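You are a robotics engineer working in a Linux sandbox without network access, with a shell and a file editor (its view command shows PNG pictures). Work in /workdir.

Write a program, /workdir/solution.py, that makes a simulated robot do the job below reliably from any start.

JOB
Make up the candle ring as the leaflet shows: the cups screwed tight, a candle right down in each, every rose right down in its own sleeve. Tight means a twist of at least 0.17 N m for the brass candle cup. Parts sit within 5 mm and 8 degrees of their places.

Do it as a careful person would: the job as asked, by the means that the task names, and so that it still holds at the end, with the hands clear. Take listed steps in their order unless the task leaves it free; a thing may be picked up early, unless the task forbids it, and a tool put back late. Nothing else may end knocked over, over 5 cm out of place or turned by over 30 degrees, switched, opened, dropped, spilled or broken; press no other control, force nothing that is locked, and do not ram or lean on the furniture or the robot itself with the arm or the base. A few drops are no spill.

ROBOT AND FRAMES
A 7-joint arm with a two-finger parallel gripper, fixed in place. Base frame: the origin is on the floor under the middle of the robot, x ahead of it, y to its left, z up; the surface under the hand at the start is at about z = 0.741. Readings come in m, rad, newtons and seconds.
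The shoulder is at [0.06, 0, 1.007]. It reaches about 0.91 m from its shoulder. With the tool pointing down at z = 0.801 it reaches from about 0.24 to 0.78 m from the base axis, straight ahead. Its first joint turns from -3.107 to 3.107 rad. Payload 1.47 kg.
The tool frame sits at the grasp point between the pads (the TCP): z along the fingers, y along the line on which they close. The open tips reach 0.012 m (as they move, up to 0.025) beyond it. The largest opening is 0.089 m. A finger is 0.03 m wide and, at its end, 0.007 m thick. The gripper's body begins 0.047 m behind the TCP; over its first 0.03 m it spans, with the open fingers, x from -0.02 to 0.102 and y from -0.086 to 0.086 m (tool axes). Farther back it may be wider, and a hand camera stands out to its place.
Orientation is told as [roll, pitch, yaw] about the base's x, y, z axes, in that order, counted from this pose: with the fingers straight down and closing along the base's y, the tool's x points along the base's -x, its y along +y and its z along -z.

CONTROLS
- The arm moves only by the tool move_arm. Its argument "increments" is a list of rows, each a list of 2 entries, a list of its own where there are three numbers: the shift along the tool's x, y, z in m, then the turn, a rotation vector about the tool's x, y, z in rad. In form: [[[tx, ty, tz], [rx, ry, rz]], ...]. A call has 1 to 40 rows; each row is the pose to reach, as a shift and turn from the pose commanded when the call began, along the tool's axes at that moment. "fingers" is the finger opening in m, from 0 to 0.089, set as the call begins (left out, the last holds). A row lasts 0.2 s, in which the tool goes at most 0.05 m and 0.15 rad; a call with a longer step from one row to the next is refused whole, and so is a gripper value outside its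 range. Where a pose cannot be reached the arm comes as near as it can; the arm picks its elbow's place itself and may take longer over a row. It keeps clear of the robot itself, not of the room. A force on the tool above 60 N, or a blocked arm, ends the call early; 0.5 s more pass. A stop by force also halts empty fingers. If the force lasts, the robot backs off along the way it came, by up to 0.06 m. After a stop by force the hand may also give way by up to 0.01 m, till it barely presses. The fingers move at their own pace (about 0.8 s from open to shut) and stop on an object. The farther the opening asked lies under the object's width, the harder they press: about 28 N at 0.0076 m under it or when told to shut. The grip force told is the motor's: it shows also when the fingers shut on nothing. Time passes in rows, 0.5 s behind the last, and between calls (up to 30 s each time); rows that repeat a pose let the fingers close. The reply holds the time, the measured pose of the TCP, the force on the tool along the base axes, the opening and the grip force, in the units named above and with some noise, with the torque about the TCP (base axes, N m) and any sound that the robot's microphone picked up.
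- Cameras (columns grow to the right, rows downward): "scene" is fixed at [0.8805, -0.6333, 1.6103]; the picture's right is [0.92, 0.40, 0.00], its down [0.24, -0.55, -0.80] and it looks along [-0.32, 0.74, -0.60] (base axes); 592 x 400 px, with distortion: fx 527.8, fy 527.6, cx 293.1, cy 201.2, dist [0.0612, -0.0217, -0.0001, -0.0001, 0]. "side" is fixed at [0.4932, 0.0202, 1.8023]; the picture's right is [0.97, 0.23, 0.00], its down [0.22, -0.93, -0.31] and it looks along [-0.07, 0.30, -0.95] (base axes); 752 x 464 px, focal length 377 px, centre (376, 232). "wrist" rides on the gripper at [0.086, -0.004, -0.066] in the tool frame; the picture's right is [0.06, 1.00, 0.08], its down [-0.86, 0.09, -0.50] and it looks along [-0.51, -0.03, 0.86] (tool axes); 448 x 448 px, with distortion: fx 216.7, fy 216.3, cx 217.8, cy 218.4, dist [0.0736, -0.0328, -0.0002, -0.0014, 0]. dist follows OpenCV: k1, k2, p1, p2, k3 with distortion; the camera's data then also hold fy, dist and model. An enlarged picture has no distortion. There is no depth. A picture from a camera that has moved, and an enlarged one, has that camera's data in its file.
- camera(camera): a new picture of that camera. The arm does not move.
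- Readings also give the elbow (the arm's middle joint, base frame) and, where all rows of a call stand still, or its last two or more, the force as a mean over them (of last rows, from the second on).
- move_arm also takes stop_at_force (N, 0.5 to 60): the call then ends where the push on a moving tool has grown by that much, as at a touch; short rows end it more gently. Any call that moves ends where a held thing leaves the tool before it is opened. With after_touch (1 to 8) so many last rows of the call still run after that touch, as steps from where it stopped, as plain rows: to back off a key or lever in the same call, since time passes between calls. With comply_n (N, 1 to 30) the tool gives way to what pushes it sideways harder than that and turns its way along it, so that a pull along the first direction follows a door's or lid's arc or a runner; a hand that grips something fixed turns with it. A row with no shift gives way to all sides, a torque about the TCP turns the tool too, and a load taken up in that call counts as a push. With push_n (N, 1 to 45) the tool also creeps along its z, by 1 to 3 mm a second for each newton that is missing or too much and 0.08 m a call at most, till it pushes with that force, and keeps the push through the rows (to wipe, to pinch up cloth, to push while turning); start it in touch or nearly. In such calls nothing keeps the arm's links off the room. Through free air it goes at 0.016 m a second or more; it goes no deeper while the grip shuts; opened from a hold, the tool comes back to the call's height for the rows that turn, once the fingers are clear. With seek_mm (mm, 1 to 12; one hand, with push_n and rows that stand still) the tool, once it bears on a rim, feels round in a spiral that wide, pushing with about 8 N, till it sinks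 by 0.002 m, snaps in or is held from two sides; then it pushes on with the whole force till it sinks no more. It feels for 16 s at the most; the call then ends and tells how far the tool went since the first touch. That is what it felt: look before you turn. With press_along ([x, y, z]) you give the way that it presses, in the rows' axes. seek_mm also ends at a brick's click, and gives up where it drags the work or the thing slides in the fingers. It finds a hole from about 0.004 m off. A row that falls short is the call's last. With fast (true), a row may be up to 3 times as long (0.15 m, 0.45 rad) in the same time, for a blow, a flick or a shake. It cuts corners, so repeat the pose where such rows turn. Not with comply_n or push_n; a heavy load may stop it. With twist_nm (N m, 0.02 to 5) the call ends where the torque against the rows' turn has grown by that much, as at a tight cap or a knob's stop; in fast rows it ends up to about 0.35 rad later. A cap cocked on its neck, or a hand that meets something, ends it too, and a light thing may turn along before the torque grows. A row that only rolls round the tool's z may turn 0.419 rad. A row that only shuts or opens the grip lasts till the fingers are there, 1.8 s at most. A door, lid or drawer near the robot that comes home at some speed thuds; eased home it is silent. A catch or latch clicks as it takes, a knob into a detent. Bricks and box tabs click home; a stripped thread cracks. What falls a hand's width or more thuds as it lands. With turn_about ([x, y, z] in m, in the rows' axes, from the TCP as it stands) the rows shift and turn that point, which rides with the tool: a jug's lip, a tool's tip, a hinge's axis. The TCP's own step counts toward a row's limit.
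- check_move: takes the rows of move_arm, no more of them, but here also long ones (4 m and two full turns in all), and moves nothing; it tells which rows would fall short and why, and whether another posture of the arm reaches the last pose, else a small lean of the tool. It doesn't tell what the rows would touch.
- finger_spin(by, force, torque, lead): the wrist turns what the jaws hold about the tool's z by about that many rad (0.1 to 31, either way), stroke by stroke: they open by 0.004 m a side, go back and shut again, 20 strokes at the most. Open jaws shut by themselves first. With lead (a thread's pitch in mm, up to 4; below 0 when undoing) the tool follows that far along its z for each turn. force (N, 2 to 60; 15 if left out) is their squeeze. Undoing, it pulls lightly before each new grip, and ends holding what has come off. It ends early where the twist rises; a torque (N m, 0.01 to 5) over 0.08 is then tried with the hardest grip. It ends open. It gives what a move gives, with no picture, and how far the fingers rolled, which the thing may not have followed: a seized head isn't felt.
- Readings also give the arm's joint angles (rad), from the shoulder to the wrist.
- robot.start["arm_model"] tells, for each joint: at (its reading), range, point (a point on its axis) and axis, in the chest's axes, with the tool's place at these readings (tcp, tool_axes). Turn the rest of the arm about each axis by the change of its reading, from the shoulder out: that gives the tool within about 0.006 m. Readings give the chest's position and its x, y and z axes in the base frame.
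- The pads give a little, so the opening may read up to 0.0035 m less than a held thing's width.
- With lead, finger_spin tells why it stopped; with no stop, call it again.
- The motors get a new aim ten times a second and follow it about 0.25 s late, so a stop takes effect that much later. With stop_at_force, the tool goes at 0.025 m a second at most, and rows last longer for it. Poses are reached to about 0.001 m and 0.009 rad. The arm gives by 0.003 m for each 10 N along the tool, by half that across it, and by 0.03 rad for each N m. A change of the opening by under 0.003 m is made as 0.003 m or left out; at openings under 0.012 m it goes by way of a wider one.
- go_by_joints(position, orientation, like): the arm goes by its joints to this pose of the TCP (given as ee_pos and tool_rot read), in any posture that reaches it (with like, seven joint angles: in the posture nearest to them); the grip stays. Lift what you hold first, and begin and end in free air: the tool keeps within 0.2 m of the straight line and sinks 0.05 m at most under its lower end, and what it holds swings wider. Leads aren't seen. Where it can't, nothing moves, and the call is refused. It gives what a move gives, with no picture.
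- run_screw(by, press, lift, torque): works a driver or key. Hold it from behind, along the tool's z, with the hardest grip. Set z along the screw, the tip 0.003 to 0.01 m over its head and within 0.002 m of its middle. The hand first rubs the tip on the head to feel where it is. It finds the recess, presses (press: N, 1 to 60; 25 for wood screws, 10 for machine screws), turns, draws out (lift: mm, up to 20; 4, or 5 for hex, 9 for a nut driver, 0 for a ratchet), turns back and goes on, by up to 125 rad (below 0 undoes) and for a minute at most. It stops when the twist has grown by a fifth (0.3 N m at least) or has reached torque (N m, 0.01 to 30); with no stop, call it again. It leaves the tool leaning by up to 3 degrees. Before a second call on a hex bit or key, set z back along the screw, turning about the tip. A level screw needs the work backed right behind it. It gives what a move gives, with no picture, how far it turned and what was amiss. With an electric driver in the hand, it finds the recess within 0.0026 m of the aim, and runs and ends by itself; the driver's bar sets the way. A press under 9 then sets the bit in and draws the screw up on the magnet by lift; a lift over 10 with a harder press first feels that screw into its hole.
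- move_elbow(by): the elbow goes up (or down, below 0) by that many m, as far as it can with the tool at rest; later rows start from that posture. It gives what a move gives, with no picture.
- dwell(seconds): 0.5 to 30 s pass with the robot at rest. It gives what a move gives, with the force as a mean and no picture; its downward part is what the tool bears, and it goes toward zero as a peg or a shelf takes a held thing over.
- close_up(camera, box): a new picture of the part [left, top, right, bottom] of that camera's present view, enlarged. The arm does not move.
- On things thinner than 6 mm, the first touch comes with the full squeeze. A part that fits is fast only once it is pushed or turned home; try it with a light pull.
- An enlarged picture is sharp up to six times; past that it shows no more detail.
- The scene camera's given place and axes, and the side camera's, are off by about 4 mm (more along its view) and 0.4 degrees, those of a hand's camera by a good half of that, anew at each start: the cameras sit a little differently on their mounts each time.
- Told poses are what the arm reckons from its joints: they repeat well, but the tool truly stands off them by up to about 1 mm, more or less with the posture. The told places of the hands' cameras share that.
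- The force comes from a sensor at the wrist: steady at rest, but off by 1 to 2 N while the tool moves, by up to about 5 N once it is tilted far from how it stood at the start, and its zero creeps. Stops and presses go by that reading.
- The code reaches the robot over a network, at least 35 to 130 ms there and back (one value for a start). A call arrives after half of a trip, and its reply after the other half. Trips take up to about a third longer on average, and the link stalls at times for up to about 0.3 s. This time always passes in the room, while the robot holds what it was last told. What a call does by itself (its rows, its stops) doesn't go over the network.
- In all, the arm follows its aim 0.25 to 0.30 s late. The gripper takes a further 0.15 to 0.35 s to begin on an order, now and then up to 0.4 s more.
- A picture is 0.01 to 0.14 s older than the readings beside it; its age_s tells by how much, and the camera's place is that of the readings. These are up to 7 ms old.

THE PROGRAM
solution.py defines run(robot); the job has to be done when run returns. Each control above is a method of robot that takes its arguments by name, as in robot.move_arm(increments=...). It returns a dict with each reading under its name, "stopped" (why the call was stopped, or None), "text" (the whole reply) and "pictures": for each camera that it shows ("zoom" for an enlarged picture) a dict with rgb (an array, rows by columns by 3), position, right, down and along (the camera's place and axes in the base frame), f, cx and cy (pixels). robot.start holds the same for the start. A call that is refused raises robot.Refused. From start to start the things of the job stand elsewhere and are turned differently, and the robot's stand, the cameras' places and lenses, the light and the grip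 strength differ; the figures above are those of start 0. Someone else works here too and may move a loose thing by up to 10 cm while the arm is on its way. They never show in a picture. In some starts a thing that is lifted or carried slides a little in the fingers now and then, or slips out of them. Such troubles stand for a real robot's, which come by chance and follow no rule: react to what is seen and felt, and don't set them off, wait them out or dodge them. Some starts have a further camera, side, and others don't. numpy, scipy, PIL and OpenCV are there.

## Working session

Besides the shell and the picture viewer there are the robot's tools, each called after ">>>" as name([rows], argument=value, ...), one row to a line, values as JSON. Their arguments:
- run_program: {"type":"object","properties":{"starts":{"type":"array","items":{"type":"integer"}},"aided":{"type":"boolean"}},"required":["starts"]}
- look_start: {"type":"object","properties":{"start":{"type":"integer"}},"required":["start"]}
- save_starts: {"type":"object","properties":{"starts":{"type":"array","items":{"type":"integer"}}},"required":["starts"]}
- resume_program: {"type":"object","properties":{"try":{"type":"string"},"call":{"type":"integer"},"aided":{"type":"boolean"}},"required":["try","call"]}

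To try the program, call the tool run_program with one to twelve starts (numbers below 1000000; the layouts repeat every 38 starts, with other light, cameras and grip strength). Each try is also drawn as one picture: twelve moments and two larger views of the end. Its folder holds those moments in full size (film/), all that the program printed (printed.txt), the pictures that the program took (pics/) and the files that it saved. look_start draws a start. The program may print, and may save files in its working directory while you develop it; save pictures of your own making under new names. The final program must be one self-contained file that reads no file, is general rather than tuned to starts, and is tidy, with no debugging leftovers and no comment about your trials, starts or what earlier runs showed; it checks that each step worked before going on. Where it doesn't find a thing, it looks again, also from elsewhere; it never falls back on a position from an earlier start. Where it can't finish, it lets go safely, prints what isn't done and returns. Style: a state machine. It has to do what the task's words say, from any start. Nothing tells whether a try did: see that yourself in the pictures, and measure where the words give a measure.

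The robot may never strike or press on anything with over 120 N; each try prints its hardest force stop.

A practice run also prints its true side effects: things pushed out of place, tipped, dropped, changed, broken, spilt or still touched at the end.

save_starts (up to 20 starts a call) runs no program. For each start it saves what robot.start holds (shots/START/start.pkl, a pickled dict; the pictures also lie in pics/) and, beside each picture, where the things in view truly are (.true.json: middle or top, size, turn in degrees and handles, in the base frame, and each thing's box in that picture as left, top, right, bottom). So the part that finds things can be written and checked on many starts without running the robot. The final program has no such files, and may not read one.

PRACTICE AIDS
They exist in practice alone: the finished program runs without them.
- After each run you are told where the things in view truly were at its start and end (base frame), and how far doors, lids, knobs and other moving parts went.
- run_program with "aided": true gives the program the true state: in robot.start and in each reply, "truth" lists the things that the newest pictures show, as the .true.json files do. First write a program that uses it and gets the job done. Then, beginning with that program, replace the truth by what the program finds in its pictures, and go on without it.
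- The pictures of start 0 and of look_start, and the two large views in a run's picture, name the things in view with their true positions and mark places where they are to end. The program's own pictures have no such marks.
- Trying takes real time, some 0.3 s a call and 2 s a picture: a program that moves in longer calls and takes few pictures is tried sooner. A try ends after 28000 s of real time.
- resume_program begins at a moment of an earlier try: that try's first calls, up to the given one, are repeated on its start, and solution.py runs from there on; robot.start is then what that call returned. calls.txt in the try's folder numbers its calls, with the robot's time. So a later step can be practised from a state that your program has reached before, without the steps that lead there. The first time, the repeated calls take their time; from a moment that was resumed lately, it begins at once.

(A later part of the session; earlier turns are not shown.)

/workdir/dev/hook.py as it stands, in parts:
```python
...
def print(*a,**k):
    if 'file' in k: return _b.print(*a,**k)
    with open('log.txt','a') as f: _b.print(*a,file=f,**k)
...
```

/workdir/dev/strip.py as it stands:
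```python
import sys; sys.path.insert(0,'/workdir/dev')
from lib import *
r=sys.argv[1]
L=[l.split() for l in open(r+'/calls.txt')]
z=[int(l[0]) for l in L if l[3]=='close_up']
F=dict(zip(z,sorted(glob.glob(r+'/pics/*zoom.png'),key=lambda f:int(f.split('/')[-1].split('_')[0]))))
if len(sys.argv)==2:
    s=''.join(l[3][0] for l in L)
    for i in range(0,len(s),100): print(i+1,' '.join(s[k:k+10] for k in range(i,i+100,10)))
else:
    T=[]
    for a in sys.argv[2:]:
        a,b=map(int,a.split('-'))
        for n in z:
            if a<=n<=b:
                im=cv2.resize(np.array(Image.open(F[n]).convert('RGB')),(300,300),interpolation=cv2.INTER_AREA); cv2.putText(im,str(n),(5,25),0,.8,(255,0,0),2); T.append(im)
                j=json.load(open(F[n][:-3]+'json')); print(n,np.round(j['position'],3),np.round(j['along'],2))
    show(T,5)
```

View /workdir/v/m.png

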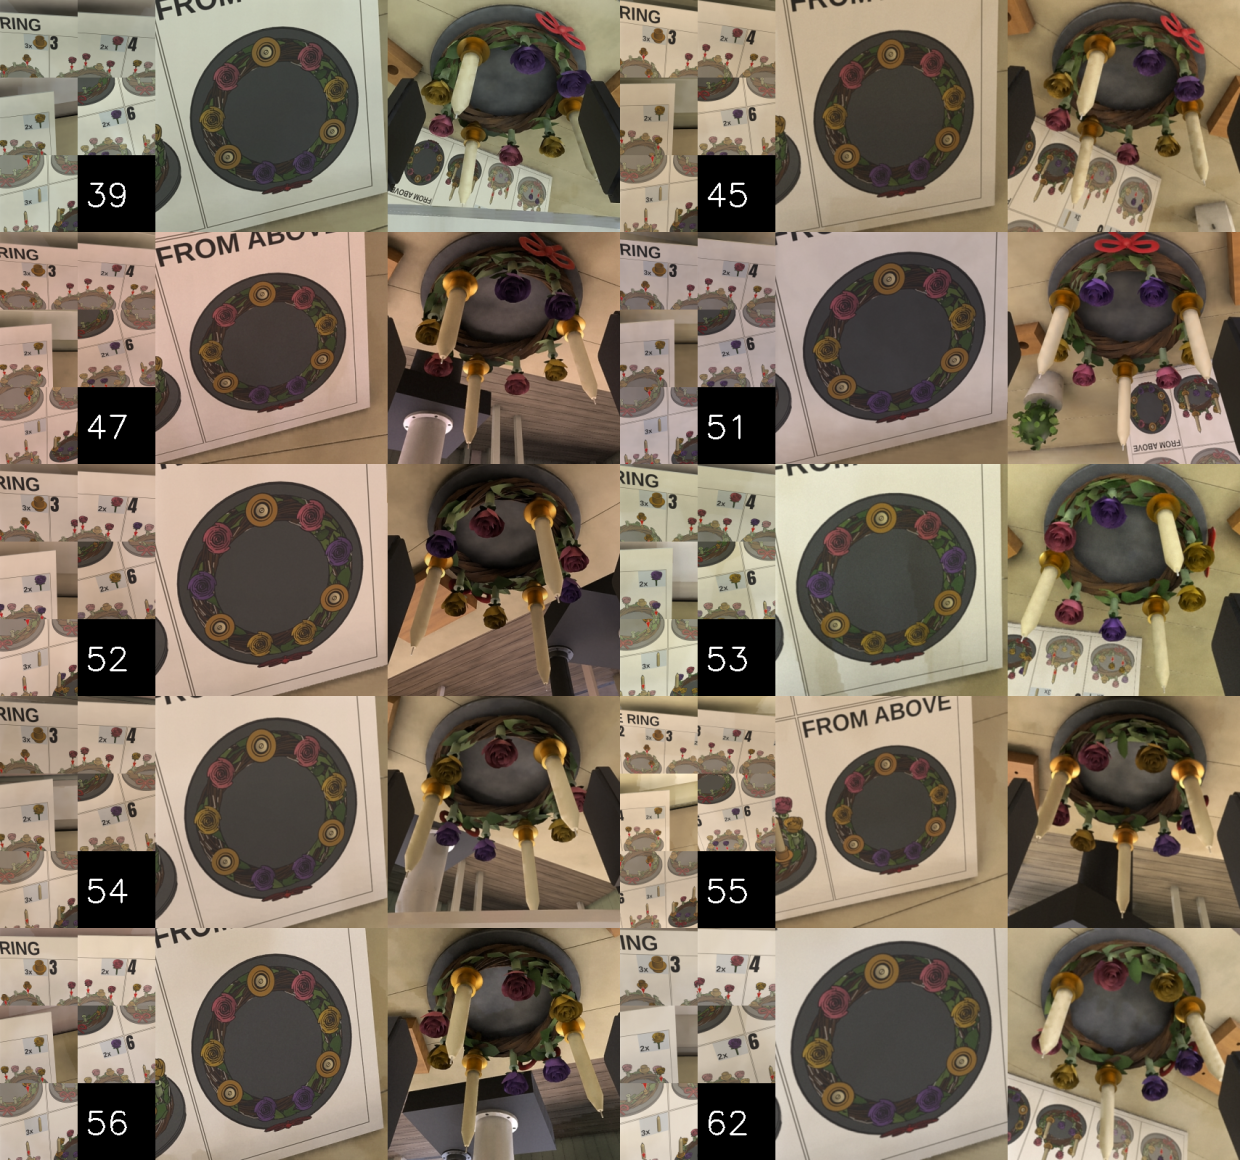

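>>> run_program(starts=[26,27,28,29,30,31,32,33,34,35,36,37])

```text
start 26: the program ran to its end; ended at 1320 s after 855 calls; force stops 0; side effects: none; picture: runs/034_start26/film.png
truly, at the start (base frame, m): vine candle ring middle [0.462, -0.014, 0.713], turned -79.0 degrees; cream taper candle middle [0.487, -0.215, 0.745], turned -36.0 degrees; cream taper candle middle [0.491, -0.282, 0.745], turned -136.0 degrees; cream taper candle middle [0.494, -0.35, 0.745], turned -169.0 degrees; pink rose pick middle [0.509, 0.393, 0.695], turned -106.0 degrees; yellow rose pick middle [0.257, 0.105, 0.695], turned 71.0 degrees; purple rose pick middle [0.399, 0.411, 0.695], turned -85.0 degrees; purple rose pick middle [0.545, 0.262, 0.69], turned -74.0 degrees; yellow rose pick middle [0.251, 0.304, 0.695], turned -77.0 degrees; pink rose pick middle [0.279, 0.211, 0.695], turned -3.0 degrees; brass candle cup middle [0.289, -0.148, 0.696], turned -68.0 degrees; brass candle cup middle [0.341, -0.234, 0.696], turned 101.0 degrees; brass candle cup middle [0.308, -0.318, 0.696], turned -172.0 degrees; rose pick block middle [0.396, 0.26, 0.691], turned -88.0 degrees; candle ring leaflet middle [0.747, 0.071, 0.798], turned -71.0 degrees; candle block middle [0.491, -0.282, 0.692], turned -87.0 degrees
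truly, at the end (base frame, m): vine candle ring middle [0.461, -0.016, 0.713], turned -79.0 degrees; cream taper candle middle [0.432, -0.105, 0.806], turned -21.0 degrees; cream taper candle middle [0.556, 0.002, 0.806], turned -107.0 degrees; cream taper candle middle [0.401, 0.056, 0.806], turned -124.0 degrees; pink rose pick middle [0.545, -0.063, 0.758], turned 16.0 degrees; yellow rose pick middle [0.461, 0.079, 0.758], turned 15.0 degrees; purple rose pick middle [0.381, -0.064, 0.758], turned 15.0 degrees; purple rose pick middle [0.368, -0.001, 0.758], turned 135.0 degrees; yellow rose pick middle [0.496, -0.103, 0.758], turned 129.0 degrees; pink rose pick middle [0.522, 0.057, 0.758], turned 45.0 degrees; brass candle cup middle [0.555, 0.002, 0.75], turned 136.0 degrees; brass candle cup middle [0.431, -0.105, 0.75], turned -56.0 degrees; brass candle cup middle [0.401, 0.056, 0.75], turned 62.0 degrees; candle ring leaflet middle [0.747, 0.071, 0.798], turned -71.0 degrees; candle block middle [0.491, -0.282, 0.692], turned -87.0 degrees; boxwood topiary middle [0.66, -0.359, 0.743], turned 101.0 degrees
A cup is tight at 0.36 N m.
A cup is tight at 0.44 N m.
A cup is tight at 0.49 N m.
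The candle ring is made up.

start 27: the program ran to its end; ended at 1929 s after 1350 calls; force stops 0; side effects: none; picture: runs/034_start27/film.png
truly, at the start (base frame, m): vine candle ring middle [0.412, -0.057, 0.794], turned -166.0 degrees; cream taper candle middle [0.485, -0.268, 0.829], turned -87.0 degrees; cream taper candle middle [0.496, -0.345, 0.829], turned 45.0 degrees; cream taper candle middle [0.508, -0.422, 0.829], turned -45.0 degrees; pink rose pick middle [0.306, 0.394, 0.774], turned -46.0 degrees; purple rose pick middle [0.281, 0.249, 0.774], turned -17.0 degrees; yellow rose pick middle [0.47, 0.404, 0.774], turned 91.0 degrees; yellow rose pick middle [0.563, 0.209, 0.774], turned 4.0 degrees; purple rose pick middle [0.241, 0.153, 0.774], turned -47.0 degrees; pink rose pick middle [0.495, 0.24, 0.774], turned 153.0 degrees; brass candle cup middle [0.384, -0.258, 0.774], turned -79.0 degrees; brass candle cup middle [0.265, -0.277, 0.774], turned -78.0 degrees; brass candle cup middle [0.391, -0.406, 0.774], turned -127.0 degrees; rose pick block middle [0.391, 0.221, 0.769], turned -94.0 degrees; boxwood topiary middle [0.635, 0.323, 0.821], turned 25.0 degrees
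truly, at the end (base frame, m): vine candle ring middle [0.411, -0.057, 0.794], turned -166.0 degrees; cream taper candle middle [0.308, -0.028, 0.896], turned -58.0 degrees; cream taper candle middle [0.439, -0.164, 0.896], turned 52.0 degrees; cream taper candle middle [0.49, 0.018, 0.896], turned 0.0 degrees; pink rose pick middle [0.365, -0.156, 0.843], turned -30.0 degrees; purple rose pick middle [0.312, -0.104, 0.843], turned -15.0 degrees; yellow rose pick middle [0.421, 0.049, 0.843], turned 0.0 degrees; yellow rose pick middle [0.352, 0.031, 0.843], turned -150.0 degrees; purple rose pick middle [0.52, -0.049, 0.843], turned -15.0 degrees; pink rose pick middle [0.5, -0.123, 0.843], turned 154.0 degrees; brass candle cup middle [0.438, -0.164, 0.835], turned 156.0 degrees; brass candle cup middle [0.307, -0.029, 0.835], turned -173.0 degrees; brass candle cup middle [0.49, 0.017, 0.835], turned 152.0 degrees; candle ring leaflet middle [0.702, 0.012, 0.885], turned -90.0 degrees; candle block middle [0.496, -0.345, 0.77], turned -82.0 degrees; little birdhouse middle [0.766, -0.411, 0.825], turned 98.0 degrees
tighten: the cup does not get tight
tighten: the cup does not get tight
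A cup is tight at 0.48 N m.
A cup is tight at 0.42 N m.
A cup is tight at 0.44 N m.
The candle ring is made up.

start 28: the program ran to its end; ended at 1128 s after 717 calls; force stops 0; side effects: none; picture: runs/034_start28/film.png
truly, at the start (base frame, m): vine candle ring middle [0.331, 0.299, 0.699], turned -47.0 degrees; cream taper candle middle [0.488, 0.146, 0.73], turned -159.0 degrees; cream taper candle middle [0.54, 0.097, 0.73], turned -172.0 degrees; cream taper candle middle [0.593, 0.049, 0.73], turned 117.0 degrees; pink rose pick middle [0.101, 0.635, 0.695], turned 117.0 degrees; yellow rose pick middle [0.336, 0.617, 0.695], turned 15.0 degrees; purple rose pick middle [0.28, 0.542, 0.695], turned -43.0 degrees; purple rose pick middle [0.11, 0.31, 0.695], turned 61.0 degrees; yellow rose pick middle [0.27, 0.135, 0.695], turned -165.0 degrees; pink rose pick middle [0.035, 0.446, 0.695], turned -148.0 degrees; brass candle cup middle [0.378, 0.044, 0.682], turned -36.0 degrees; brass candle cup middle [0.45, 0.031, 0.682], turned 141.0 degrees; brass candle cup middle [0.451, -0.063, 0.682], turned 160.0 degrees; rose pick block middle [0.147, 0.48, 0.677], turned -51.0 degrees; candle ring leaflet middle [0.614, 0.441, 0.781], turned -44.0 degrees
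truly, at the end (base frame, m): vine candle ring middle [0.331, 0.298, 0.699], turned -47.0 degrees; cream taper candle middle [0.356, 0.201, 0.789], turned -143.0 degrees; cream taper candle middle [0.405, 0.368, 0.789], turned -142.0 degrees; cream taper candle middle [0.236, 0.328, 0.789], turned 177.0 degrees; pink rose pick middle [0.344, 0.399, 0.742], turned 162.0 degrees; yellow rose pick middle [0.413, 0.239, 0.742], turned 121.0 degrees; purple rose pick middle [0.24, 0.259, 0.742], turned -3.0 degrees; purple rose pick middle [0.287, 0.21, 0.742], turned 76.0 degrees; yellow rose pick middle [0.278, 0.383, 0.742], turned -135.0 degrees; pink rose pick middle [0.432, 0.304, 0.742], turned 152.0 degrees; brass candle cup middle [0.405, 0.368, 0.735], turned 89.0 degrees; brass candle cup middle [0.355, 0.201, 0.735], turned -107.0 degrees; brass candle cup middle [0.236, 0.328, 0.735], turned -45.0 degrees; candle block middle [0.54, 0.097, 0.678], turned -43.0 degrees
A cup is tight at 0.29 N m.
A cup is tight at 0.36 N m.
A cup is tight at 0.36 N m.
The candle ring is made up.

start 29: the program ran to its end; ended at 1083 s after 689 calls; force stops 0; side effects: none; picture: runs/034_start29/film.png
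truly, at the start (base frame, m): vine candle ring middle [0.487, 0.327, 0.752], turned -33.0 degrees; cream taper candle middle [0.707, 0.17, 0.787], turned 39.0 degrees; cream taper candle middle [0.751, 0.102, 0.787], turned 36.0 degrees; cream taper candle middle [0.796, 0.034, 0.787], turned -56.0 degrees; pink rose pick middle [0.135, 0.347, 0.749], turned 169.0 degrees; yellow rose pick middle [-0.013, 0.525, 0.749], turned 15.0 degrees; purple rose pick middle [0.29, 0.494, 0.745], turned 68.0 degrees; purple rose pick middle [0.081, 0.612, 0.749], turned -113.0 degrees; yellow rose pick middle [0.25, 0.274, 0.749], turned 113.0 degrees; pink rose pick middle [0.276, 0.585, 0.749], turned 54.0 degrees; brass candle cup middle [0.447, 0.122, 0.733], turned 142.0 degrees; brass candle cup middle [0.539, 0.045, 0.733], turned -64.0 degrees; brass candle cup middle [0.725, -0.037, 0.733], turned -132.0 degrees
truly, at the end (base frame, m): vine candle ring middle [0.487, 0.327, 0.752], turned -33.0 degrees; cream taper candle middle [0.54, 0.228, 0.853], turned 55.0 degrees; cream taper candle middle [0.549, 0.424, 0.853], turned 67.0 degrees; cream taper candle middle [0.373, 0.334, 0.853], turned 122.0 degrees; pink rose pick middle [0.597, 0.362, 0.801], turned 4.0 degrees; yellow rose pick middle [0.592, 0.283, 0.801], turned -89.0 degrees; purple rose pick middle [0.397, 0.259, 0.801], turned 120.0 degrees; purple rose pick middle [0.463, 0.218, 0.801], turned -98.0 degrees; yellow rose pick middle [0.405, 0.405, 0.801], turned 68.0 degrees; pink rose pick middle [0.473, 0.441, 0.801], turned 39.0 degrees; brass candle cup middle [0.374, 0.334, 0.793], turned -4.0 degrees; brass candle cup middle [0.549, 0.424, 0.793], turned 150.0 degrees; brass candle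 cup middle [0.54, 0.227, 0.793], turned 66.0 degrees; candle block middle [0.751, 0.102, 0.729], turned -57.0 degrees; candle ring leaflet middle [0.627, 0.6, 0.845], turned -40.0 degrees
A cup is tight at 0.55 N m.
A cup is tight at 0.50 N m.
A cup is tight at 0.32 N m.
The candle ring is made up.

start 30: the program ran to its end; ended at 1636 s after 1041 calls; force stops 0; side effects: none; picture: runs/034_start30/film.png
truly, at the start (base frame, m): vine candle ring middle [0.574, 0.127, 0.748], turned -79.0 degrees; cream taper candle middle [0.644, -0.085, 0.781], turned -152.0 degrees; cream taper candle middle [0.683, -0.141, 0.781], turned -146.0 degrees; cream taper candle middle [0.723, -0.196, 0.781], turned -141.0 degrees; pink rose pick middle [0.306, 0.365, 0.745], turned -75.0 degrees; yellow rose pick middle [0.404, 0.027, 0.729], turned 3.0 degrees; purple rose pick middle [0.541, 0.476, 0.729], turned 122.0 degrees; purple rose pick middle [0.322, 0.437, 0.729], turned 152.0 degrees; yellow rose pick middle [0.579, 0.366, 0.729], turned 70.0 degrees; pink rose pick middle [0.478, 0.613, 0.729], turned 177.0 degrees; brass candle cup middle [0.52, -0.057, 0.73], turned -92.0 degrees; brass candle cup middle [0.508, -0.178, 0.73], turned -109.0 degrees; brass candle cup middle [0.582, -0.17, 0.73], turned 139.0 degrees; candle block middle [0.683, -0.141, 0.726], turned -54.0 degrees
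truly, at the end (base frame, m): vine candle ring middle [0.574, 0.125, 0.748], turned -80.0 degrees; cream taper candle middle [0.543, 0.036, 0.844], turned -137.0 degrees; cream taper candle middle [0.669, 0.143, 0.844], turned -116.0 degrees; cream taper candle middle [0.513, 0.198, 0.844], turned -97.0 degrees; pink rose pick middle [0.635, 0.199, 0.794], turned -180.0 degrees; yellow rose pick middle [0.608, 0.035, 0.794], turned 120.0 degrees; purple rose pick middle [0.481, 0.142, 0.794], turned 15.0 degrees; purple rose pick middle [0.493, 0.078, 0.794], turned -165.0 degrees; yellow rose pick middle [0.574, 0.221, 0.794], turned 91.0 degrees; pink rose pick middle [0.658, 0.077, 0.794], turned 19.0 degrees; brass candle cup middle [0.669, 0.143, 0.787], turned -9.0 degrees; brass candle cup middle [0.513, 0.198, 0.787], turned 5.0 degrees; brass candle cup middle [0.543, 0.036, 0.787], turned -123.0 degrees; candle block middle [0.683, -0.141, 0.726], turned -54.0 degrees
A cup is tight at 0.30 N m.
A cup is tight at 0.34 N m.
A cup is tight at 0.30 N m.
The candle ring is made up.

start 31: the program ran to its end; ended at 1474 s after 981 calls; force stops 0; side effects: none; picture: runs/034_start31/film.png
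truly, at the start (base frame, m): vine candle ring middle [0.399, -0.097, 0.726], turned -2.0 degrees; cream taper candle middle [0.48, -0.318, 0.761], turned 14.0 degrees; cream taper candle middle [0.53, -0.367, 0.761], turned 144.0 degrees; cream taper candle middle [0.58, -0.416, 0.761], turned -122.0 degrees; pink rose pick middle [0.401, 0.392, 0.707], turned -132.0 degrees; purple rose pick middle [0.275, 0.212, 0.707], turned 61.0 degrees; yellow rose pick middle [0.307, 0.368, 0.707], turned -154.0 degrees; yellow rose pick middle [0.496, 0.111, 0.707], turned 175.0 degrees; purple rose pick middle [0.555, 0.108, 0.707], turned 147.0 degrees; pink rose pick middle [0.506, 0.33, 0.707], turned -19.0 degrees; brass candle cup middle [0.348, -0.297, 0.708], turned -80.0 degrees; brass candle cup middle [0.283, -0.254, 0.708], turned -108.0 degrees; brass candle cup middle [0.393, -0.434, 0.708], turned -165.0 degrees; chalk paint bottle middle [0.625, -0.317, 0.734], turned -30.0 degrees; candle ring leaflet middle [0.749, -0.018, 0.821], turned -80.0 degrees; candle block middle [0.53, -0.367, 0.704], turned -45.0 degrees
truly, at the end (base frame, m): vine candle ring middle [0.398, -0.099, 0.726], turned -2.0 degrees; cream taper candle middle [0.481, -0.15, 0.825], turned 28.0 degrees; cream taper candle middle [0.402, 0.0, 0.825], turned -171.0 degrees; cream taper candle middle [0.312, -0.144, 0.825], turned -108.0 degrees; pink rose pick middle [0.464, -0.024, 0.774], turned -45.0 degrees; purple rose pick middle [0.495, -0.084, 0.774], turned -165.0 degrees; yellow rose pick middle [0.428, -0.191, 0.774], turned -78.0 degrees; yellow rose pick middle [0.362, -0.187, 0.774], turned 105.0 degrees; purple rose pick middle [0.302, -0.077, 0.774], turned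 165.0 degrees; pink rose pick middle [0.338, -0.021, 0.774], turned -106.0 degrees; brass candle cup middle [0.401, 0.0, 0.766], turned 77.0 degrees; brass candle cup middle [0.312, -0.144, 0.766], turned 19.0 degrees; brass candle cup middle [0.481, -0.149, 0.766], turned -8.0 degrees; candle ring leaflet middle [0.749, -0.018, 0.821], turned -80.0 degrees; chalk paint bottle middle [0.625, -0.317, 0.734], turned -30.0 degrees; candle block middle [0.53, -0.367, 0.704], turned -45.0 degrees
pick: the cup is no longer where it was
A cup is tight at 0.34 N m.
A cup is tight at 0.31 N m.
A cup is tight at 0.31 N m.
The candle ring is made up.

start 32: the program ran to its end; ended at 1205 s after 789 calls; force stops 0; side effects: none; picture: runs/034_start32/film.png
truly, at the start (base frame, m): vine candle ring middle [0.483, 0.222, 0.711], turned -62.0 degrees; cream taper candle middle [0.615, 0.03, 0.741], turned 62.0 degrees; cream taper candle middle [0.682, 0.003, 0.741], turned 48.0 degrees; cream taper candle middle [0.749, -0.024, 0.741], turned 160.0 degrees; pink rose pick middle [0.228, 0.652, 0.708], turned 89.0 degrees; yellow rose pick middle [0.326, 0.106, 0.708], turned -11.0 degrees; purple rose pick middle [0.143, 0.442, 0.708], turned 60.0 degrees; purple rose pick middle [0.204, 0.354, 0.708], turned 150.0 degrees; yellow rose pick middle [0.426, 0.444, 0.708], turned 67.0 degrees; pink rose pick middle [0.293, 0.343, 0.708], turned -154.0 degrees; brass candle cup middle [0.447, -0.013, 0.695], turned -21.0 degrees; brass candle cup middle [0.503, -0.097, 0.695], turned -118.0 degrees; brass candle cup middle [0.589, -0.164, 0.695], turned -20.0 degrees; candle block middle [0.682, 0.003, 0.691], turned -22.0 degrees
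truly, at the end (base frame, m): vine candle ring middle [0.483, 0.221, 0.711], turned -63.0 degrees; cream taper candle middle [0.479, 0.121, 0.797], turned 76.0 degrees; cream taper candle middle [0.574, 0.269, 0.797], turned 78.0 degrees; cream taper candle middle [0.399, 0.277, 0.797], turned -155.0 degrees; pink rose pick middle [0.522, 0.316, 0.752], turned -140.0 degrees; yellow rose pick middle [0.453, 0.317, 0.752], turned -26.0 degrees; purple rose pick middle [0.383, 0.208, 0.752], turned 150.0 degrees; purple rose pick middle [0.416, 0.148, 0.752], turned 106.0 degrees; yellow rose pick middle [0.545, 0.141, 0.752], turned 7.0 degrees; pink rose pick middle [0.582, 0.199, 0.752], turned 145.0 degrees; brass candle cup middle [0.574, 0.268, 0.746], turned 135.0 degrees; brass candle cup middle [0.399, 0.276, 0.746], turned 54.0 degrees; brass candle cup middle [0.48, 0.121, 0.746], turned 136.0 degrees; candle block middle [0.682, 0.003, 0.691], turned -22.0 degrees
A cup is tight at 0.31 N m.
A cup is tight at 0.38 N m.
A cup is tight at 0.30 N m.
pick: the fingers did not shut on the pink rose
The candle ring is made up.

start 33: the program ran to its end; ended at 1152 s after 725 calls; force stops 0; side effects: none; picture: runs/034_start33/film.png
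truly, at the start (base frame, m): vine candle ring middle [0.466, 0.252, 0.799], turned -71.0 degrees; cream taper candle middle [0.686, 0.041, 0.833], turned 80.0 degrees; cream taper candle middle [0.704, -0.036, 0.833], turned -163.0 degrees; cream taper candle middle [0.722, -0.113, 0.833], turned 65.0 degrees; pink rose pick middle [0.457, 0.54, 0.796], turned -33.0 degrees; yellow rose pick middle [0.236, 0.661, 0.796], turned 70.0 degrees; purple rose pick middle [0.145, 0.539, 0.796], turned -24.0 degrees; purple rose pick middle [0.326, 0.549, 0.796], turned -80.0 degrees; yellow rose pick middle [0.197, 0.329, 0.796], turned 20.0 degrees; pink rose pick middle [0.147, 0.409, 0.796], turned 52.0 degrees; brass candle cup middle [0.48, 0.007, 0.781], turned -125.0 degrees; brass candle cup middle [0.563, -0.04, 0.781], turned 143.0 degrees; brass candle cup middle [0.64, -0.22, 0.781], turned -53.0 degrees
truly, at the end (base frame, m): vine candle ring middle [0.466, 0.252, 0.799], turned -71.0 degrees; cream taper candle middle [0.447, 0.144, 0.896], turned 94.0 degrees; cream taper candle middle [0.572, 0.289, 0.896], turned -133.0 degrees; cream taper candle middle [0.384, 0.325, 0.896], turned 121.0 degrees; pink rose pick middle [0.525, 0.349, 0.846], turned -48.0 degrees; yellow rose pick middle [0.449, 0.363, 0.846], turned 115.0 degrees; purple rose pick middle [0.382, 0.183, 0.846], turned 76.0 degrees; purple rose pick middle [0.357, 0.255, 0.846], turned 144.0 degrees; yellow rose pick middle [0.52, 0.156, 0.846], turned -86.0 degrees; pink rose pick middle [0.57, 0.212, 0.846], turned -68.0 degrees; brass candle cup middle [0.572, 0.289, 0.838], turned -38.0 degrees; brass candle cup middle [0.384, 0.325, 0.838], turned -115.0 degrees; brass candle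 cup middle [0.447, 0.143, 0.838], turned 50.0 degrees; candle ring leaflet middle [0.706, 0.508, 0.896], turned -56.0 degrees; rose pick block middle [0.275, 0.468, 0.776], turned -48.0 degrees
A cup is tight at 0.33 N m.
A cup is tight at 0.46 N m.
A cup is tight at 0.47 N m.
The candle ring is made up.

start 34: the program ran to its end; ended at 1425 s after 966 calls; force stops 0; side effects: ring rose on the floor; picture: runs/034_start34/film.png
truly, at the start (base frame, m): vine candle ring middle [0.513, 0.078, 0.802], turned -79.0 degrees; cream taper candle middle [0.581, -0.161, 0.835], turned -136.0 degrees; cream taper candle middle [0.579, -0.237, 0.835], turned 53.0 degrees; cream taper candle middle [0.577, -0.313, 0.835], turned 165.0 degrees; pink rose pick middle [0.574, 0.347, 0.799], turned -19.0 degrees; purple rose pick middle [0.317, 0.323, 0.799], turned 37.0 degrees; yellow rose pick middle [0.326, 0.04, 0.799], turned 93.0 degrees; yellow rose pick middle [0.332, 0.187, 0.799], turned 98.0 degrees; purple rose pick middle [0.645, 0.3, 0.799], turned -89.0 degrees; pink rose pick middle [0.307, 0.509, 0.799], turned -176.0 degrees; brass candle cup middle [0.365, -0.176, 0.784], turned -180.0 degrees; brass candle cup middle [0.391, -0.237, 0.784], turned -93.0 degrees; brass candle cup middle [0.469, -0.341, 0.784], turned 141.0 degrees; candle block middle [0.579, -0.237, 0.781], turned -91.0 degrees; chalk paint bottle middle [0.716, -0.203, 0.812], turned -152.0 degrees; candle ring leaflet middle [0.853, 0.169, 0.895], turned -72.0 degrees
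truly, at the end (base frame, m): 
A cup is tight at 0.42 N m.
pick: the fingers did not shut on the cup
pick: the cup slipped out of the fingers
A cup is tight at 0.54 N m.
A cup is tight at 0.34 N m.
carry: the arm was held up on its way
carry: the purple rose slipped out of the fingers
choose: no loose purple rose was found
choose: no loose purple rose was found
choose: no loose purple rose was found
choose: no loose purple rose was found
choose: no loose purple rose was found
choose: no loose purple rose was found
Not done: the purple rose at 260 degrees from the bow; the yellow rose at 20 degrees from the bow; the yellow rose at 340 degrees from the bow; the candle at 60 degrees from the bow; the candle at 180 degrees from the bow; the candle at 300 degrees from the bow; the last check

start 35: the program ran to its end; ended at 1328 s after 842 calls; force stops 0; side effects: none; picture: runs/034_start35/film.png
truly, at the start (base frame, m): vine candle ring middle [0.479, 0.295, 0.718], turned -57.0 degrees; cream taper candle middle [0.657, 0.165, 0.752], turned 134.0 degrees; cream taper candle middle [0.72, 0.123, 0.752], turned 175.0 degrees; cream taper candle middle [0.782, 0.081, 0.752], turned -34.0 degrees; pink rose pick middle [0.358, 0.488, 0.711], turned 114.0 degrees; purple rose pick middle [0.182, 0.362, 0.715], turned 41.0 degrees; yellow rose pick middle [0.133, 0.372, 0.701], turned 3.0 degrees; yellow rose pick middle [0.121, 0.462, 0.701], turned -36.0 degrees; purple rose pick middle [0.286, 0.661, 0.701], turned 30.0 degrees; pink rose pick middle [0.162, 0.623, 0.701], turned 171.0 degrees; brass candle cup middle [0.484, 0.086, 0.7], turned -27.0 degrees; brass candle cup middle [0.632, 0.09, 0.7], turned -125.0 degrees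; brass candle cup middle [0.51, 0.031, 0.7], turned 58.0 degrees; candle ring leaflet middle [0.641, 0.538, 0.818], turned -53.0 degrees; rose pick block middle [0.266, 0.483, 0.695], turned -48.0 degrees
truly, at the end (base frame, m): vine candle ring middle [0.48, 0.296, 0.718], turned -57.0 degrees; cream taper candle middle [0.488, 0.193, 0.815], turned 149.0 degrees; cream taper candle middle [0.57, 0.355, 0.815], turned -154.0 degrees; cream taper candle middle [0.388, 0.345, 0.815], turned -125.0 degrees; pink rose pick middle [0.585, 0.285, 0.765], turned -125.0 degrees; purple rose pick middle [0.441, 0.394, 0.765], turned 78.0 degrees; yellow rose pick middle [0.419, 0.214, 0.765], turned 161.0 degrees; yellow rose pick middle [0.38, 0.273, 0.765], turned 60.0 degrees; purple rose pick middle [0.554, 0.221, 0.765], turned -150.0 degrees; pink rose pick middle [0.512, 0.396, 0.765], turned 179.0 degrees; brass candle cup middle [0.488, 0.192, 0.757], turned -116.0 degrees; brass candle cup middle [0.388, 0.345, 0.757], turned 161.0 degrees; brass candle cup middle [0.57, 0.355, 0.757], turned -16.0 degrees; candle block middle [0.72, 0.123, 0.696], turned -34.0 degrees
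A cup is tight at 0.38 N m.
A cup is tight at 0.31 N m.
A cup is tight at 0.47 N m.
The candle ring is made up.

start 36: the program ran to its end; ended at 1240 s after 817 calls; force stops 0; side effects: none; picture: runs/034_start36/film.png
truly, at the start (base frame, m): vine candle ring middle [0.485, -0.15, 0.78], turned -18.0 degrees; cream taper candle middle [0.545, -0.434, 0.815], turned -65.0 degrees; cream taper candle middle [0.504, -0.493, 0.815], turned -143.0 degrees; cream taper candle middle [0.464, -0.552, 0.815], turned 3.0 degrees; pink rose pick middle [0.316, 0.312, 0.759], turned -135.0 degrees; purple rose pick middle [0.261, 0.185, 0.776], turned 162.0 degrees; yellow rose pick middle [0.628, 0.209, 0.759], turned -10.0 degrees; yellow rose pick middle [0.485, 0.297, 0.759], turned -126.0 degrees; purple rose pick middle [0.286, -0.013, 0.759], turned -147.0 degrees; pink rose pick middle [0.64, 0.018, 0.759], turned 105.0 degrees; brass candle cup middle [0.428, -0.333, 0.76], turned -71.0 degrees; brass candle cup middle [0.3, -0.421, 0.76], turned 45.0 degrees; brass candle cup middle [0.36, -0.56, 0.76], turned -140.0 degrees; candle block middle [0.504, -0.493, 0.756], turned -125.0 degrees; chalk paint bottle middle [0.435, -0.693, 0.786], turned 141.0 degrees
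truly, at the end (base frame, m): vine candle ring middle [0.485, -0.149, 0.78], turned -19.0 degrees; cream taper candle middle [0.551, -0.225, 0.881], turned -50.0 degrees; cream taper candle middle [0.519, -0.053, 0.881], turned -98.0 degrees; cream taper candle middle [0.386, -0.167, 0.881], turned 33.0 degrees; pink rose pick middle [0.572, -0.097, 0.828], turned 15.0 degrees; purple rose pick middle [0.396, -0.098, 0.828], turned 168.0 degrees; yellow rose pick middle [0.421, -0.227, 0.828], turned 135.0 degrees; yellow rose pick middle [0.486, -0.249, 0.828], turned -15.0 degrees; purple rose pick middle [0.585, -0.165, 0.828], turned 165.0 degrees; pink rose pick middle [0.449, -0.055, 0.828], turned -16.0 degrees; brass candle cup middle [0.551, -0.224, 0.82], turned 127.0 degrees; brass candle cup middle [0.518, -0.053, 0.82], turned -86.0 degrees; brass candle cup middle [0.386, -0.167, 0.82], turned 73.0 degrees; candle ring leaflet middle [0.784, -0.199, 0.874], turned -96.0 degrees; candle block middle [0.504, -0.493, 0.756], turned -125.0 degrees; boxwood topiary middle [0.605, -0.598, 0.807], turned -123.0 degrees
A cup is tight at 0.29 N m.
A cup is tight at 0.34 N m.
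A cup is tight at 0.32 N m.
pick: the pink rose is no longer where it was
The candle ring is made up.

start 37: the program ran to its end; ended at 1143 s after 702 calls; force stops 0; side effects: none; picture: runs/034_start37/film.png
truly, at the start (base frame, m): vine candle ring middle [0.424, 0.344, 0.908], turned -24.0 degrees; cream taper candle middle [0.601, 0.205, 0.943], turned 62.0 degrees; cream taper candle middle [0.678, 0.169, 0.943], turned -103.0 degrees; cream taper candle middle [0.756, 0.134, 0.943], turned 78.0 degrees; pink rose pick middle [0.288, 0.489, 0.904], turned 106.0 degrees; yellow rose pick middle [0.326, 0.172, 0.904], turned 47.0 degrees; purple rose pick middle [0.126, 0.675, 0.883], turned 63.0 degrees; purple rose pick middle [0.321, 0.558, 0.904], turned 114.0 degrees; yellow rose pick middle [0.153, 0.365, 0.904], turned 27.0 degrees; pink rose pick middle [-0.016, 0.667, 0.904], turned -31.0 degrees; brass candle cup middle [0.507, 0.097, 0.888], turned 27.0 degrees; brass candle cup middle [0.627, 0.066, 0.888], turned -21.0 degrees; brass candle cup middle [0.738, -0.015, 0.888], turned 170.0 degrees; candle block middle [0.678, 0.169, 0.884], turned -25.0 degrees
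truly, at the end (base frame, m): vine candle ring middle [0.425, 0.344, 0.908], turned -24.0 degrees; cream taper candle middle [0.474, 0.455, 1.009], turned 92.0 degrees; cream taper candle middle [0.495, 0.25, 1.009], turned -87.0 degrees; cream taper candle middle [0.308, 0.334, 1.009], turned -119.0 degrees; pink rose pick middle [0.342, 0.262, 0.956], turned 106.0 degrees; yellow rose pick middle [0.327, 0.414, 0.956], turned 47.0 degrees; purple rose pick middle [0.393, 0.461, 0.956], turned -44.0 degrees; purple rose pick middle [0.533, 0.397, 0.956], turned 84.0 degrees; yellow rose pick middle [0.54, 0.316, 0.956], turned 112.0 degrees; pink rose pick middle [0.415, 0.226, 0.956], turned 44.0 degrees; brass candle cup middle [0.475, 0.454, 0.948], turned -4.0 degrees; brass candle cup middle [0.495, 0.249, 0.948], turned -52.0 degrees; brass candle cup middle [0.307, 0.334, 0.948], turned 166.0 degrees; candle block middle [0.678, 0.169, 0.884], turned -25.0 degrees
A cup is tight at 0.30 N m.
A cup is tight at 0.30 N m.
A cup is tight at 0.31 N m.
The candle ring is made up.
```

```bash
cd /workdir; python dev/strip.py runs/034_start34 | sed -n 6,8p; python dev/strip.py runs/034_start27 | sed -n 2,8p
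```

```text
501 mmmmcggcmm mgggcmgcmc mcmmmmmmcg cmmmmmmmmm mmmmmmmmmm mmmmmmmmmm mmmmmmmmmm mmmmmmmmmm mmmmmmmmmm mmmmmmmmmm
601 mmcmgcmmmm gggcmgcmcm cmmcmmmmcg gcmmmmmmmg gcmgcmcmcm mmmmmcmmmm cgggcmmmgg gcmgcmcmcm mmmmmcmmmm cgggcmmmgg
701 mmggcgcgcg cgcgcgcgcg cgcgcgcgcg cgcgcgcgcg cgcgcgggcg cgcgcgcgcg cgcgcgcgcg cgcgcgcgcg cgcgcgcgcg ggcgcgcgcg
101 gcggcgcgcg gggcgcgcgg ggcgcgcggc gcgcggggcg cgcgcgcggc gcgcgcgcgc gcgcgcgcmg gggcmmmmgc mgcmcmcmmm mmmcgcmmmm
201 mmmmmmmmmm mmmmmmmmmm mmmmmmmmmm mmmmmmmmmm mmmmmmmmmm mmmmmmmmmm mmmmmmmmmm mmmmmmmmmm mmmmmmmmmm mmmmmmmmmm
301 mmmmmmmmmm mmmmmmmmmm mmmmmmmmmm mmmmmmmmmm mmmmmmmmmm mmmmmmmmmm mmmmmmmmmm mmmggcgcgc gcgcgcgcgc gcgcgcgcgc
401 gcgcgcgcgc gcgcgcmggc mmmmmmmmmm mmmmmmmmmm mmmmmmmmmm mmmmmmmmmm mmmmmmmmmm mmmmmmmmmm mmmmmmmmmm mmmmmmmmmm
501 mmmmmmmmmm mmmmmmmmmm mmmmmmmmmm mmmmmmmmmm mmmmmmmmmm mmmmmmmmmm mmmmmmmmmm mmmmmmmmmm mmmmmmmmmm mmmmmggcgc
601 gcgcgcgcgc gcgcgcgcgc gcgcgcgcgc gcgcgcgcmg gcmmmmmmmm mmmmmmmmmm mmmmmmmmmm mmmmmmmmmm mmmmmmmmmm mcgcmmmmmg
701 cmgcmcmcmm mmmmcgcmmm mmmmmmmmmm mmmmmmmmmm mmmmmmmmmm mmmmmmmmmm mmmmmmmcgg gcmmmggggc mgcmcmcmmm mmmcgcmmmm
```

View /workdir/runs/034_start34/film.png

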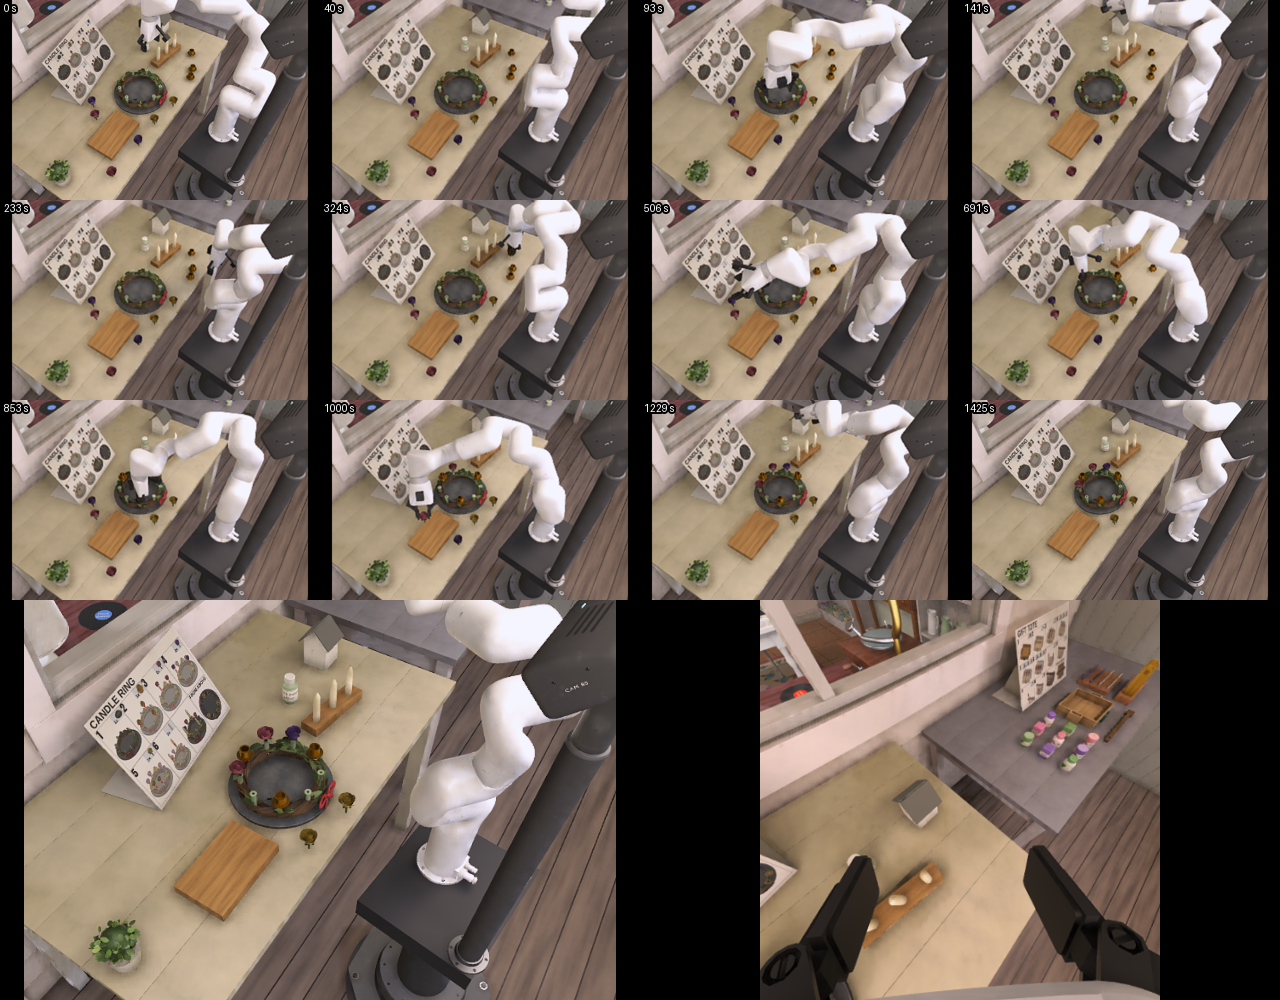

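```bash
cd /workdir && sed -n 692,704p runs/034_start34/calls.txt; sed -n 192,216p runs/034_start27/calls.txt | awk '{printf "%s:%s ", $1,$2}'; echo; sed -n 408,440p runs/034_start27/calls.txt | awk '{printf "%s:%s ", $1,$2}'; echo;  sed -n 640,665p runs/034_start27/calls.txt | awk '{printf "%s:%s ", $1,$2}'; cat > solution.py <<'E'
def run(robot):
    print(robot.start["text"][:700])
    robot.camera(camera="wrist")
    robot.camera(camera="scene")
    print(robot.dwell(seconds=1)["text"][:500])
E
```

```text
692 1067.3 s go_by_joints
693 1069.4 s go_by_joints
694 1071.0 s go_by_joints
695 1071.1 s close_up
696 1074.3 s move_arm
697 1076.4 s move_arm
698 1079.6 s move_arm
699 1081.1 s go_by_joints
700 1083.1 s go_by_joints
701 1084.7 s move_arm
702 1085.9 s move_arm
703 1088.1 s go_by_joints
704 1089.5 s go_by_joints
192:306.8 193:308.5 194:308.6 195:309.8 196:309.9 197:313.0 198:313.8 199:314.8 200:315.8 201:316.7 202:317.7 203:318.4 204:321.0 205:322.4 206:329.7 207:330.9 208:332.1 209:333.2 210:334.5 211:335.7 212:336.8 213:338.0 214:339.2 215:340.4 216:341.5 
408:556.3 409:557.5 410:557.6 411:559.5 412:559.5 413:560.6 414:560.7 415:561.8 416:561.8 417:583.9 418:586.1 419:587.5 420:587.5 421:591.5 422:592.2 423:593.2 424:594.2 425:595.1 426:596.1 427:596.9 428:598.9 429:600.2 430:606.3 431:607.5 432:608.6 433:609.8 434:611.0 435:612.2 436:613.4 437:614.5 438:615.7 439:616.9 440:618.0 
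640:853.5 641:855.1 642:855.2 643:858.3 644:859.3 645:860.3 646:861.2 647:862.2 648:863.0 649:866.0 650:867.3 651:875.3 652:876.5 653:877.2 654:880.8 655:882.2 656:890.5 657:891.9 658:892.6 659:896.2 660:898.1 661:899.3 662:900.5 663:901.6 664:902.8 665:904.0 
```

>>> resume_program(try="034_start34", call=700)

```text
start 34: the program ran to its end; ended at 1085 s after 3 calls; force stops 0; side effects: ring rose on the floor; picture: runs/035_start34/film.png
truly, at the start (base frame, m): vine candle ring middle [0.513, 0.078, 0.802], turned -79.0 degrees; cream taper candle middle [0.581, -0.161, 0.835], turned -136.0 degrees; cream taper candle middle [0.579, -0.237, 0.835], turned 53.0 degrees; cream taper candle middle [0.577, -0.313, 0.835], turned 165.0 degrees; pink rose pick middle [0.574, 0.347, 0.799], turned -19.0 degrees; purple rose pick middle [0.317, 0.323, 0.799], turned 37.0 degrees; yellow rose pick middle [0.326, 0.04, 0.799], turned 93.0 degrees; yellow rose pick middle [0.332, 0.187, 0.799], turned 98.0 degrees; purple rose pick middle [0.645, 0.3, 0.799], turned -89.0 degrees; pink rose pick middle [0.307, 0.509, 0.799], turned -176.0 degrees; brass candle cup middle [0.365, -0.176, 0.784], turned -180.0 degrees; brass candle cup middle [0.391, -0.237, 0.784], turned -93.0 degrees; brass candle cup middle [0.469, -0.341, 0.784], turned 141.0 degrees; candle block middle [0.579, -0.237, 0.781], turned -91.0 degrees; chalk paint bottle middle [0.716, -0.203, 0.812], turned -152.0 degrees; candle ring leaflet middle [0.853, 0.169, 0.895], turned -72.0 degrees
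truly, at the end (base frame, m): 
time_s: 1083.1
ee_pos: [0.5174, 0.1782, 0.9364]
tool_rot: [-0.004, -0.532, 2.356]
ft_force: [-0.1, -0.4, -0.9]
torque: [0.1, 0.02, -0.02]
grip_width: 0.0
grip_force: 20.7
joint angles: [0.141, 0.323, 0.033, 1.738, 0.426, 1.417, 0.822]
elbow: [0.201, 0.0221, 1.2679]
chest position: [0.0, -0.0001, 1.007]
chest axes: [[1.0, -0.0001, 0.0], [0.0001, 1.0, 0.0], [0.0, 0.0, 1.0]]
heard: thud
time_s: 1084.8
ee_pos: [0.5174, 0.1781, 0.9359]
tool_rot: [-0.003, -0.53, 2.359]
ft_force: [-0.3, -0.4, -0.6]
mean force: [-0.28, -0.5, -0.61]
torque: [0.1, -0.01, -0.03]
grip_width: 0.0
grip_force: 20.6
joint angles: [0.143, 0.325, 0.033, 1.738, 0.424, 1.417, 0.82]
elbow: [0.201, 0.0221, 1.2679]
chest position: [0.0, -0.0001, 1.007]
chest axes: [[1.0, 0.0, 0.0], [0.0, 1.0, 0.0], [0.0, 0.0, 1.0]]
```

>>> resume_program(try="034_start34", call=699)

```text
start 34: the program ran to its end; ended at 1083 s after 3 calls; force stops 0; side effects: ring rose on the floor; picture: runs/036_start34/film.png
truly, at the start (base frame, m): vine candle ring middle [0.513, 0.078, 0.802], turned -79.0 degrees; cream taper candle middle [0.581, -0.161, 0.835], turned -136.0 degrees; cream taper candle middle [0.579, -0.237, 0.835], turned 53.0 degrees; cream taper candle middle [0.577, -0.313, 0.835], turned 165.0 degrees; pink rose pick middle [0.574, 0.347, 0.799], turned -19.0 degrees; purple rose pick middle [0.317, 0.323, 0.799], turned 37.0 degrees; yellow rose pick middle [0.326, 0.04, 0.799], turned 93.0 degrees; yellow rose pick middle [0.332, 0.187, 0.799], turned 98.0 degrees; purple rose pick middle [0.645, 0.3, 0.799], turned -89.0 degrees; pink rose pick middle [0.307, 0.509, 0.799], turned -176.0 degrees; brass candle cup middle [0.365,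 -0.176, 0.784], turned -180.0 degrees; brass candle cup middle [0.391, -0.237, 0.784], turned -93.0 degrees; brass candle cup middle [0.469, -0.341, 0.784], turned 141.0 degrees; candle block middle [0.579, -0.237, 0.781], turned -91.0 degrees; chalk paint bottle middle [0.716, -0.203, 0.812], turned -152.0 degrees; candle ring leaflet middle [0.853, 0.169, 0.895], turned -72.0 degrees
truly, at the end (base frame, m): 
time_s: 1081.1
ee_pos: [0.3885, 0.2861, 0.8937]
tool_rot: [0.007, -0.532, -2.067]
ft_force: [1.3, -4.1, -0.2]
torque: [0.43, 0.09, -0.17]
grip_width: 0.0212
grip_force: 1.6
joint angles: [0.759, 0.379, 0.045, 1.751, -0.159, 1.529, -0.222]
elbow: [0.172, 0.1101, 1.2599]
chest position: [0.0002, -0.0004, 1.007]
chest axes: [[1.0, -0.0002, -0.0002], [0.0002, 1.0, 0.0003], [0.0002, -0.0003, 1.0]]
stopped: the held thing left the tool; the commanded pose is now the measured one
time_s: 1082.8
ee_pos: [0.3848, 0.2895, 0.8931]
tool_rot: [-0.003, -0.532, -2.061]
ft_force: [-0.9, -1.9, -1.1]
mean force: [-0.82, -1.89, -1.11]
torque: [0.17, -0.08, -0.01]
grip_width: 0.0
grip_force: 21.5
joint angles: [0.761, 0.379, 0.051, 1.752, -0.15, 1.529, -0.222]
elbow: [0.172, 0.1101, 1.2599]
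chest position: [0.0, -0.0001, 1.007]
chest axes: [[1.0, 0.0, 0.0], [0.0, 1.0, 0.0], [0.0, 0.0, 1.0]]
heard: thud
```

>>> resume_program(try="034_start34", call=698)

```text
start 34: the program ran to its end; ended at 1081 s after 3 calls; force stops 0; side effects: ring rose is still touched; picture: runs/037_start34/film.png
truly, at the start (base frame, m): vine candle ring middle [0.513, 0.078, 0.802], turned -79.0 degrees; cream taper candle middle [0.581, -0.161, 0.835], turned -136.0 degrees; cream taper candle middle [0.579, -0.237, 0.835], turned 53.0 degrees; cream taper candle middle [0.577, -0.313, 0.835], turned 165.0 degrees; pink rose pick middle [0.574, 0.347, 0.799], turned -19.0 degrees; purple rose pick middle [0.317, 0.323, 0.799], turned 37.0 degrees; yellow rose pick middle [0.326, 0.04, 0.799], turned 93.0 degrees; yellow rose pick middle [0.332, 0.187, 0.799], turned 98.0 degrees; purple rose pick middle [0.645, 0.3, 0.799], turned -89.0 degrees; pink rose pick middle [0.307, 0.509, 0.799], turned -176.0 degrees; brass candle cup middle [0.365, -0.176, 0.784], turned -180.0 degrees; brass candle cup middle [0.391, -0.237, 0.784], turned -93.0 degrees; brass candle cup middle [0.469, -0.341, 0.784], turned 141.0 degrees; candle block middle [0.579, -0.237, 0.781], turned -91.0 degrees; chalk paint bottle middle [0.716, -0.203, 0.812], turned -152.0 degrees; candle ring leaflet middle [0.853, 0.169, 0.895], turned -72.0 degrees
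truly, at the end (base frame, m): vine candle ring middle [0.513, 0.077, 0.802], turned -79.0 degrees; cream taper candle middle [0.581, -0.161, 0.835], turned -136.0 degrees; cream taper candle middle [0.579, -0.237, 0.835], turned 53.0 degrees; cream taper candle middle [0.577, -0.313, 0.835], turned 165.0 degrees; pink rose pick middle [0.608, 0.025, 0.848], turned -18.0 degrees; purple rose pick middle [0.316, 0.323, 0.859], turned 37.0 degrees; yellow rose pick middle [0.326, 0.04, 0.799], turned 93.0 degrees; yellow rose pick middle [0.332, 0.187, 0.799], turned 98.0 degrees; purple rose pick middle [0.552, -0.021, 0.848], turned 21.0 degrees; pink rose pick middle [0.583, 0.161, 0.848], turned 154.0 degrees; brass candle cup middle [0.445, 0.158, 0.84], turned -51.0 degrees; brass candle cup middle [0.48, -0.023, 0.84], turned 158.0 degrees; rose pick block middle [0.443, 0.357, 0.78], turned 97.0 degrees; boxwood topiary middle [0.462, 0.651, 0.833], turned -30.0 degrees
time_s: 1079.6
ee_pos: [0.3212, 0.3276, 0.8867]
tool_rot: [0.005, -0.538, -2.358]
ft_force: [-0.7, -1.9, -1.3]
torque: [0.19, -0.03, -0.06]
grip_width: 0.04
grip_force: 27.5
joint angles: [0.826, 0.358, 0.054, 1.801, 0.026, 1.518, 0.089]
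elbow: [0.161, 0.1141, 1.2629]
joints allow a turn about the tool's z of: [3.142, -3.316]
chest position: [0.0, -0.0001, 1.007]
chest axes: [[1.0, 0.0, 0.0], [0.0, 1.0, 0.0], [0.0, 0.0, 1.0]]
time_s: 1081.4
ee_pos: [0.3212, 0.3276, 0.8864]
tool_rot: [0.005, -0.538, -2.358]
ft_force: [-0.7, -1.9, -1.4]
mean force: [-0.71, -1.97, -1.29]
torque: [0.18, -0.03, -0.06]
grip_width: 0.04
grip_force: 27.6
joint angles: [0.826, 0.36, 0.054, 1.801, 0.026, 1.518, 0.089]
elbow: [0.161, 0.1141, 1.2629]
chest position: [0.0, -0.0001, 1.007]
chest axes: [[1.0, 0.0, 0.0], [0.0, 1.0, 0.0], [0.0, 0.0, 1.0]]
```

```bash
cd /workdir && cat > solution.py <<'E'
def run(robot):
    print(robot.start["text"][:700])
    out = []
    for _ in range(30):
        r = robot.move_arm(increments=[[[0, 0, 0], [0, 0, 0.009]]] * 3)
        out.append(r["torque"][2])
    print(out, r["ee_pos"], r["ft_force"], r["torque"])
E
```

```text
(no output)
```

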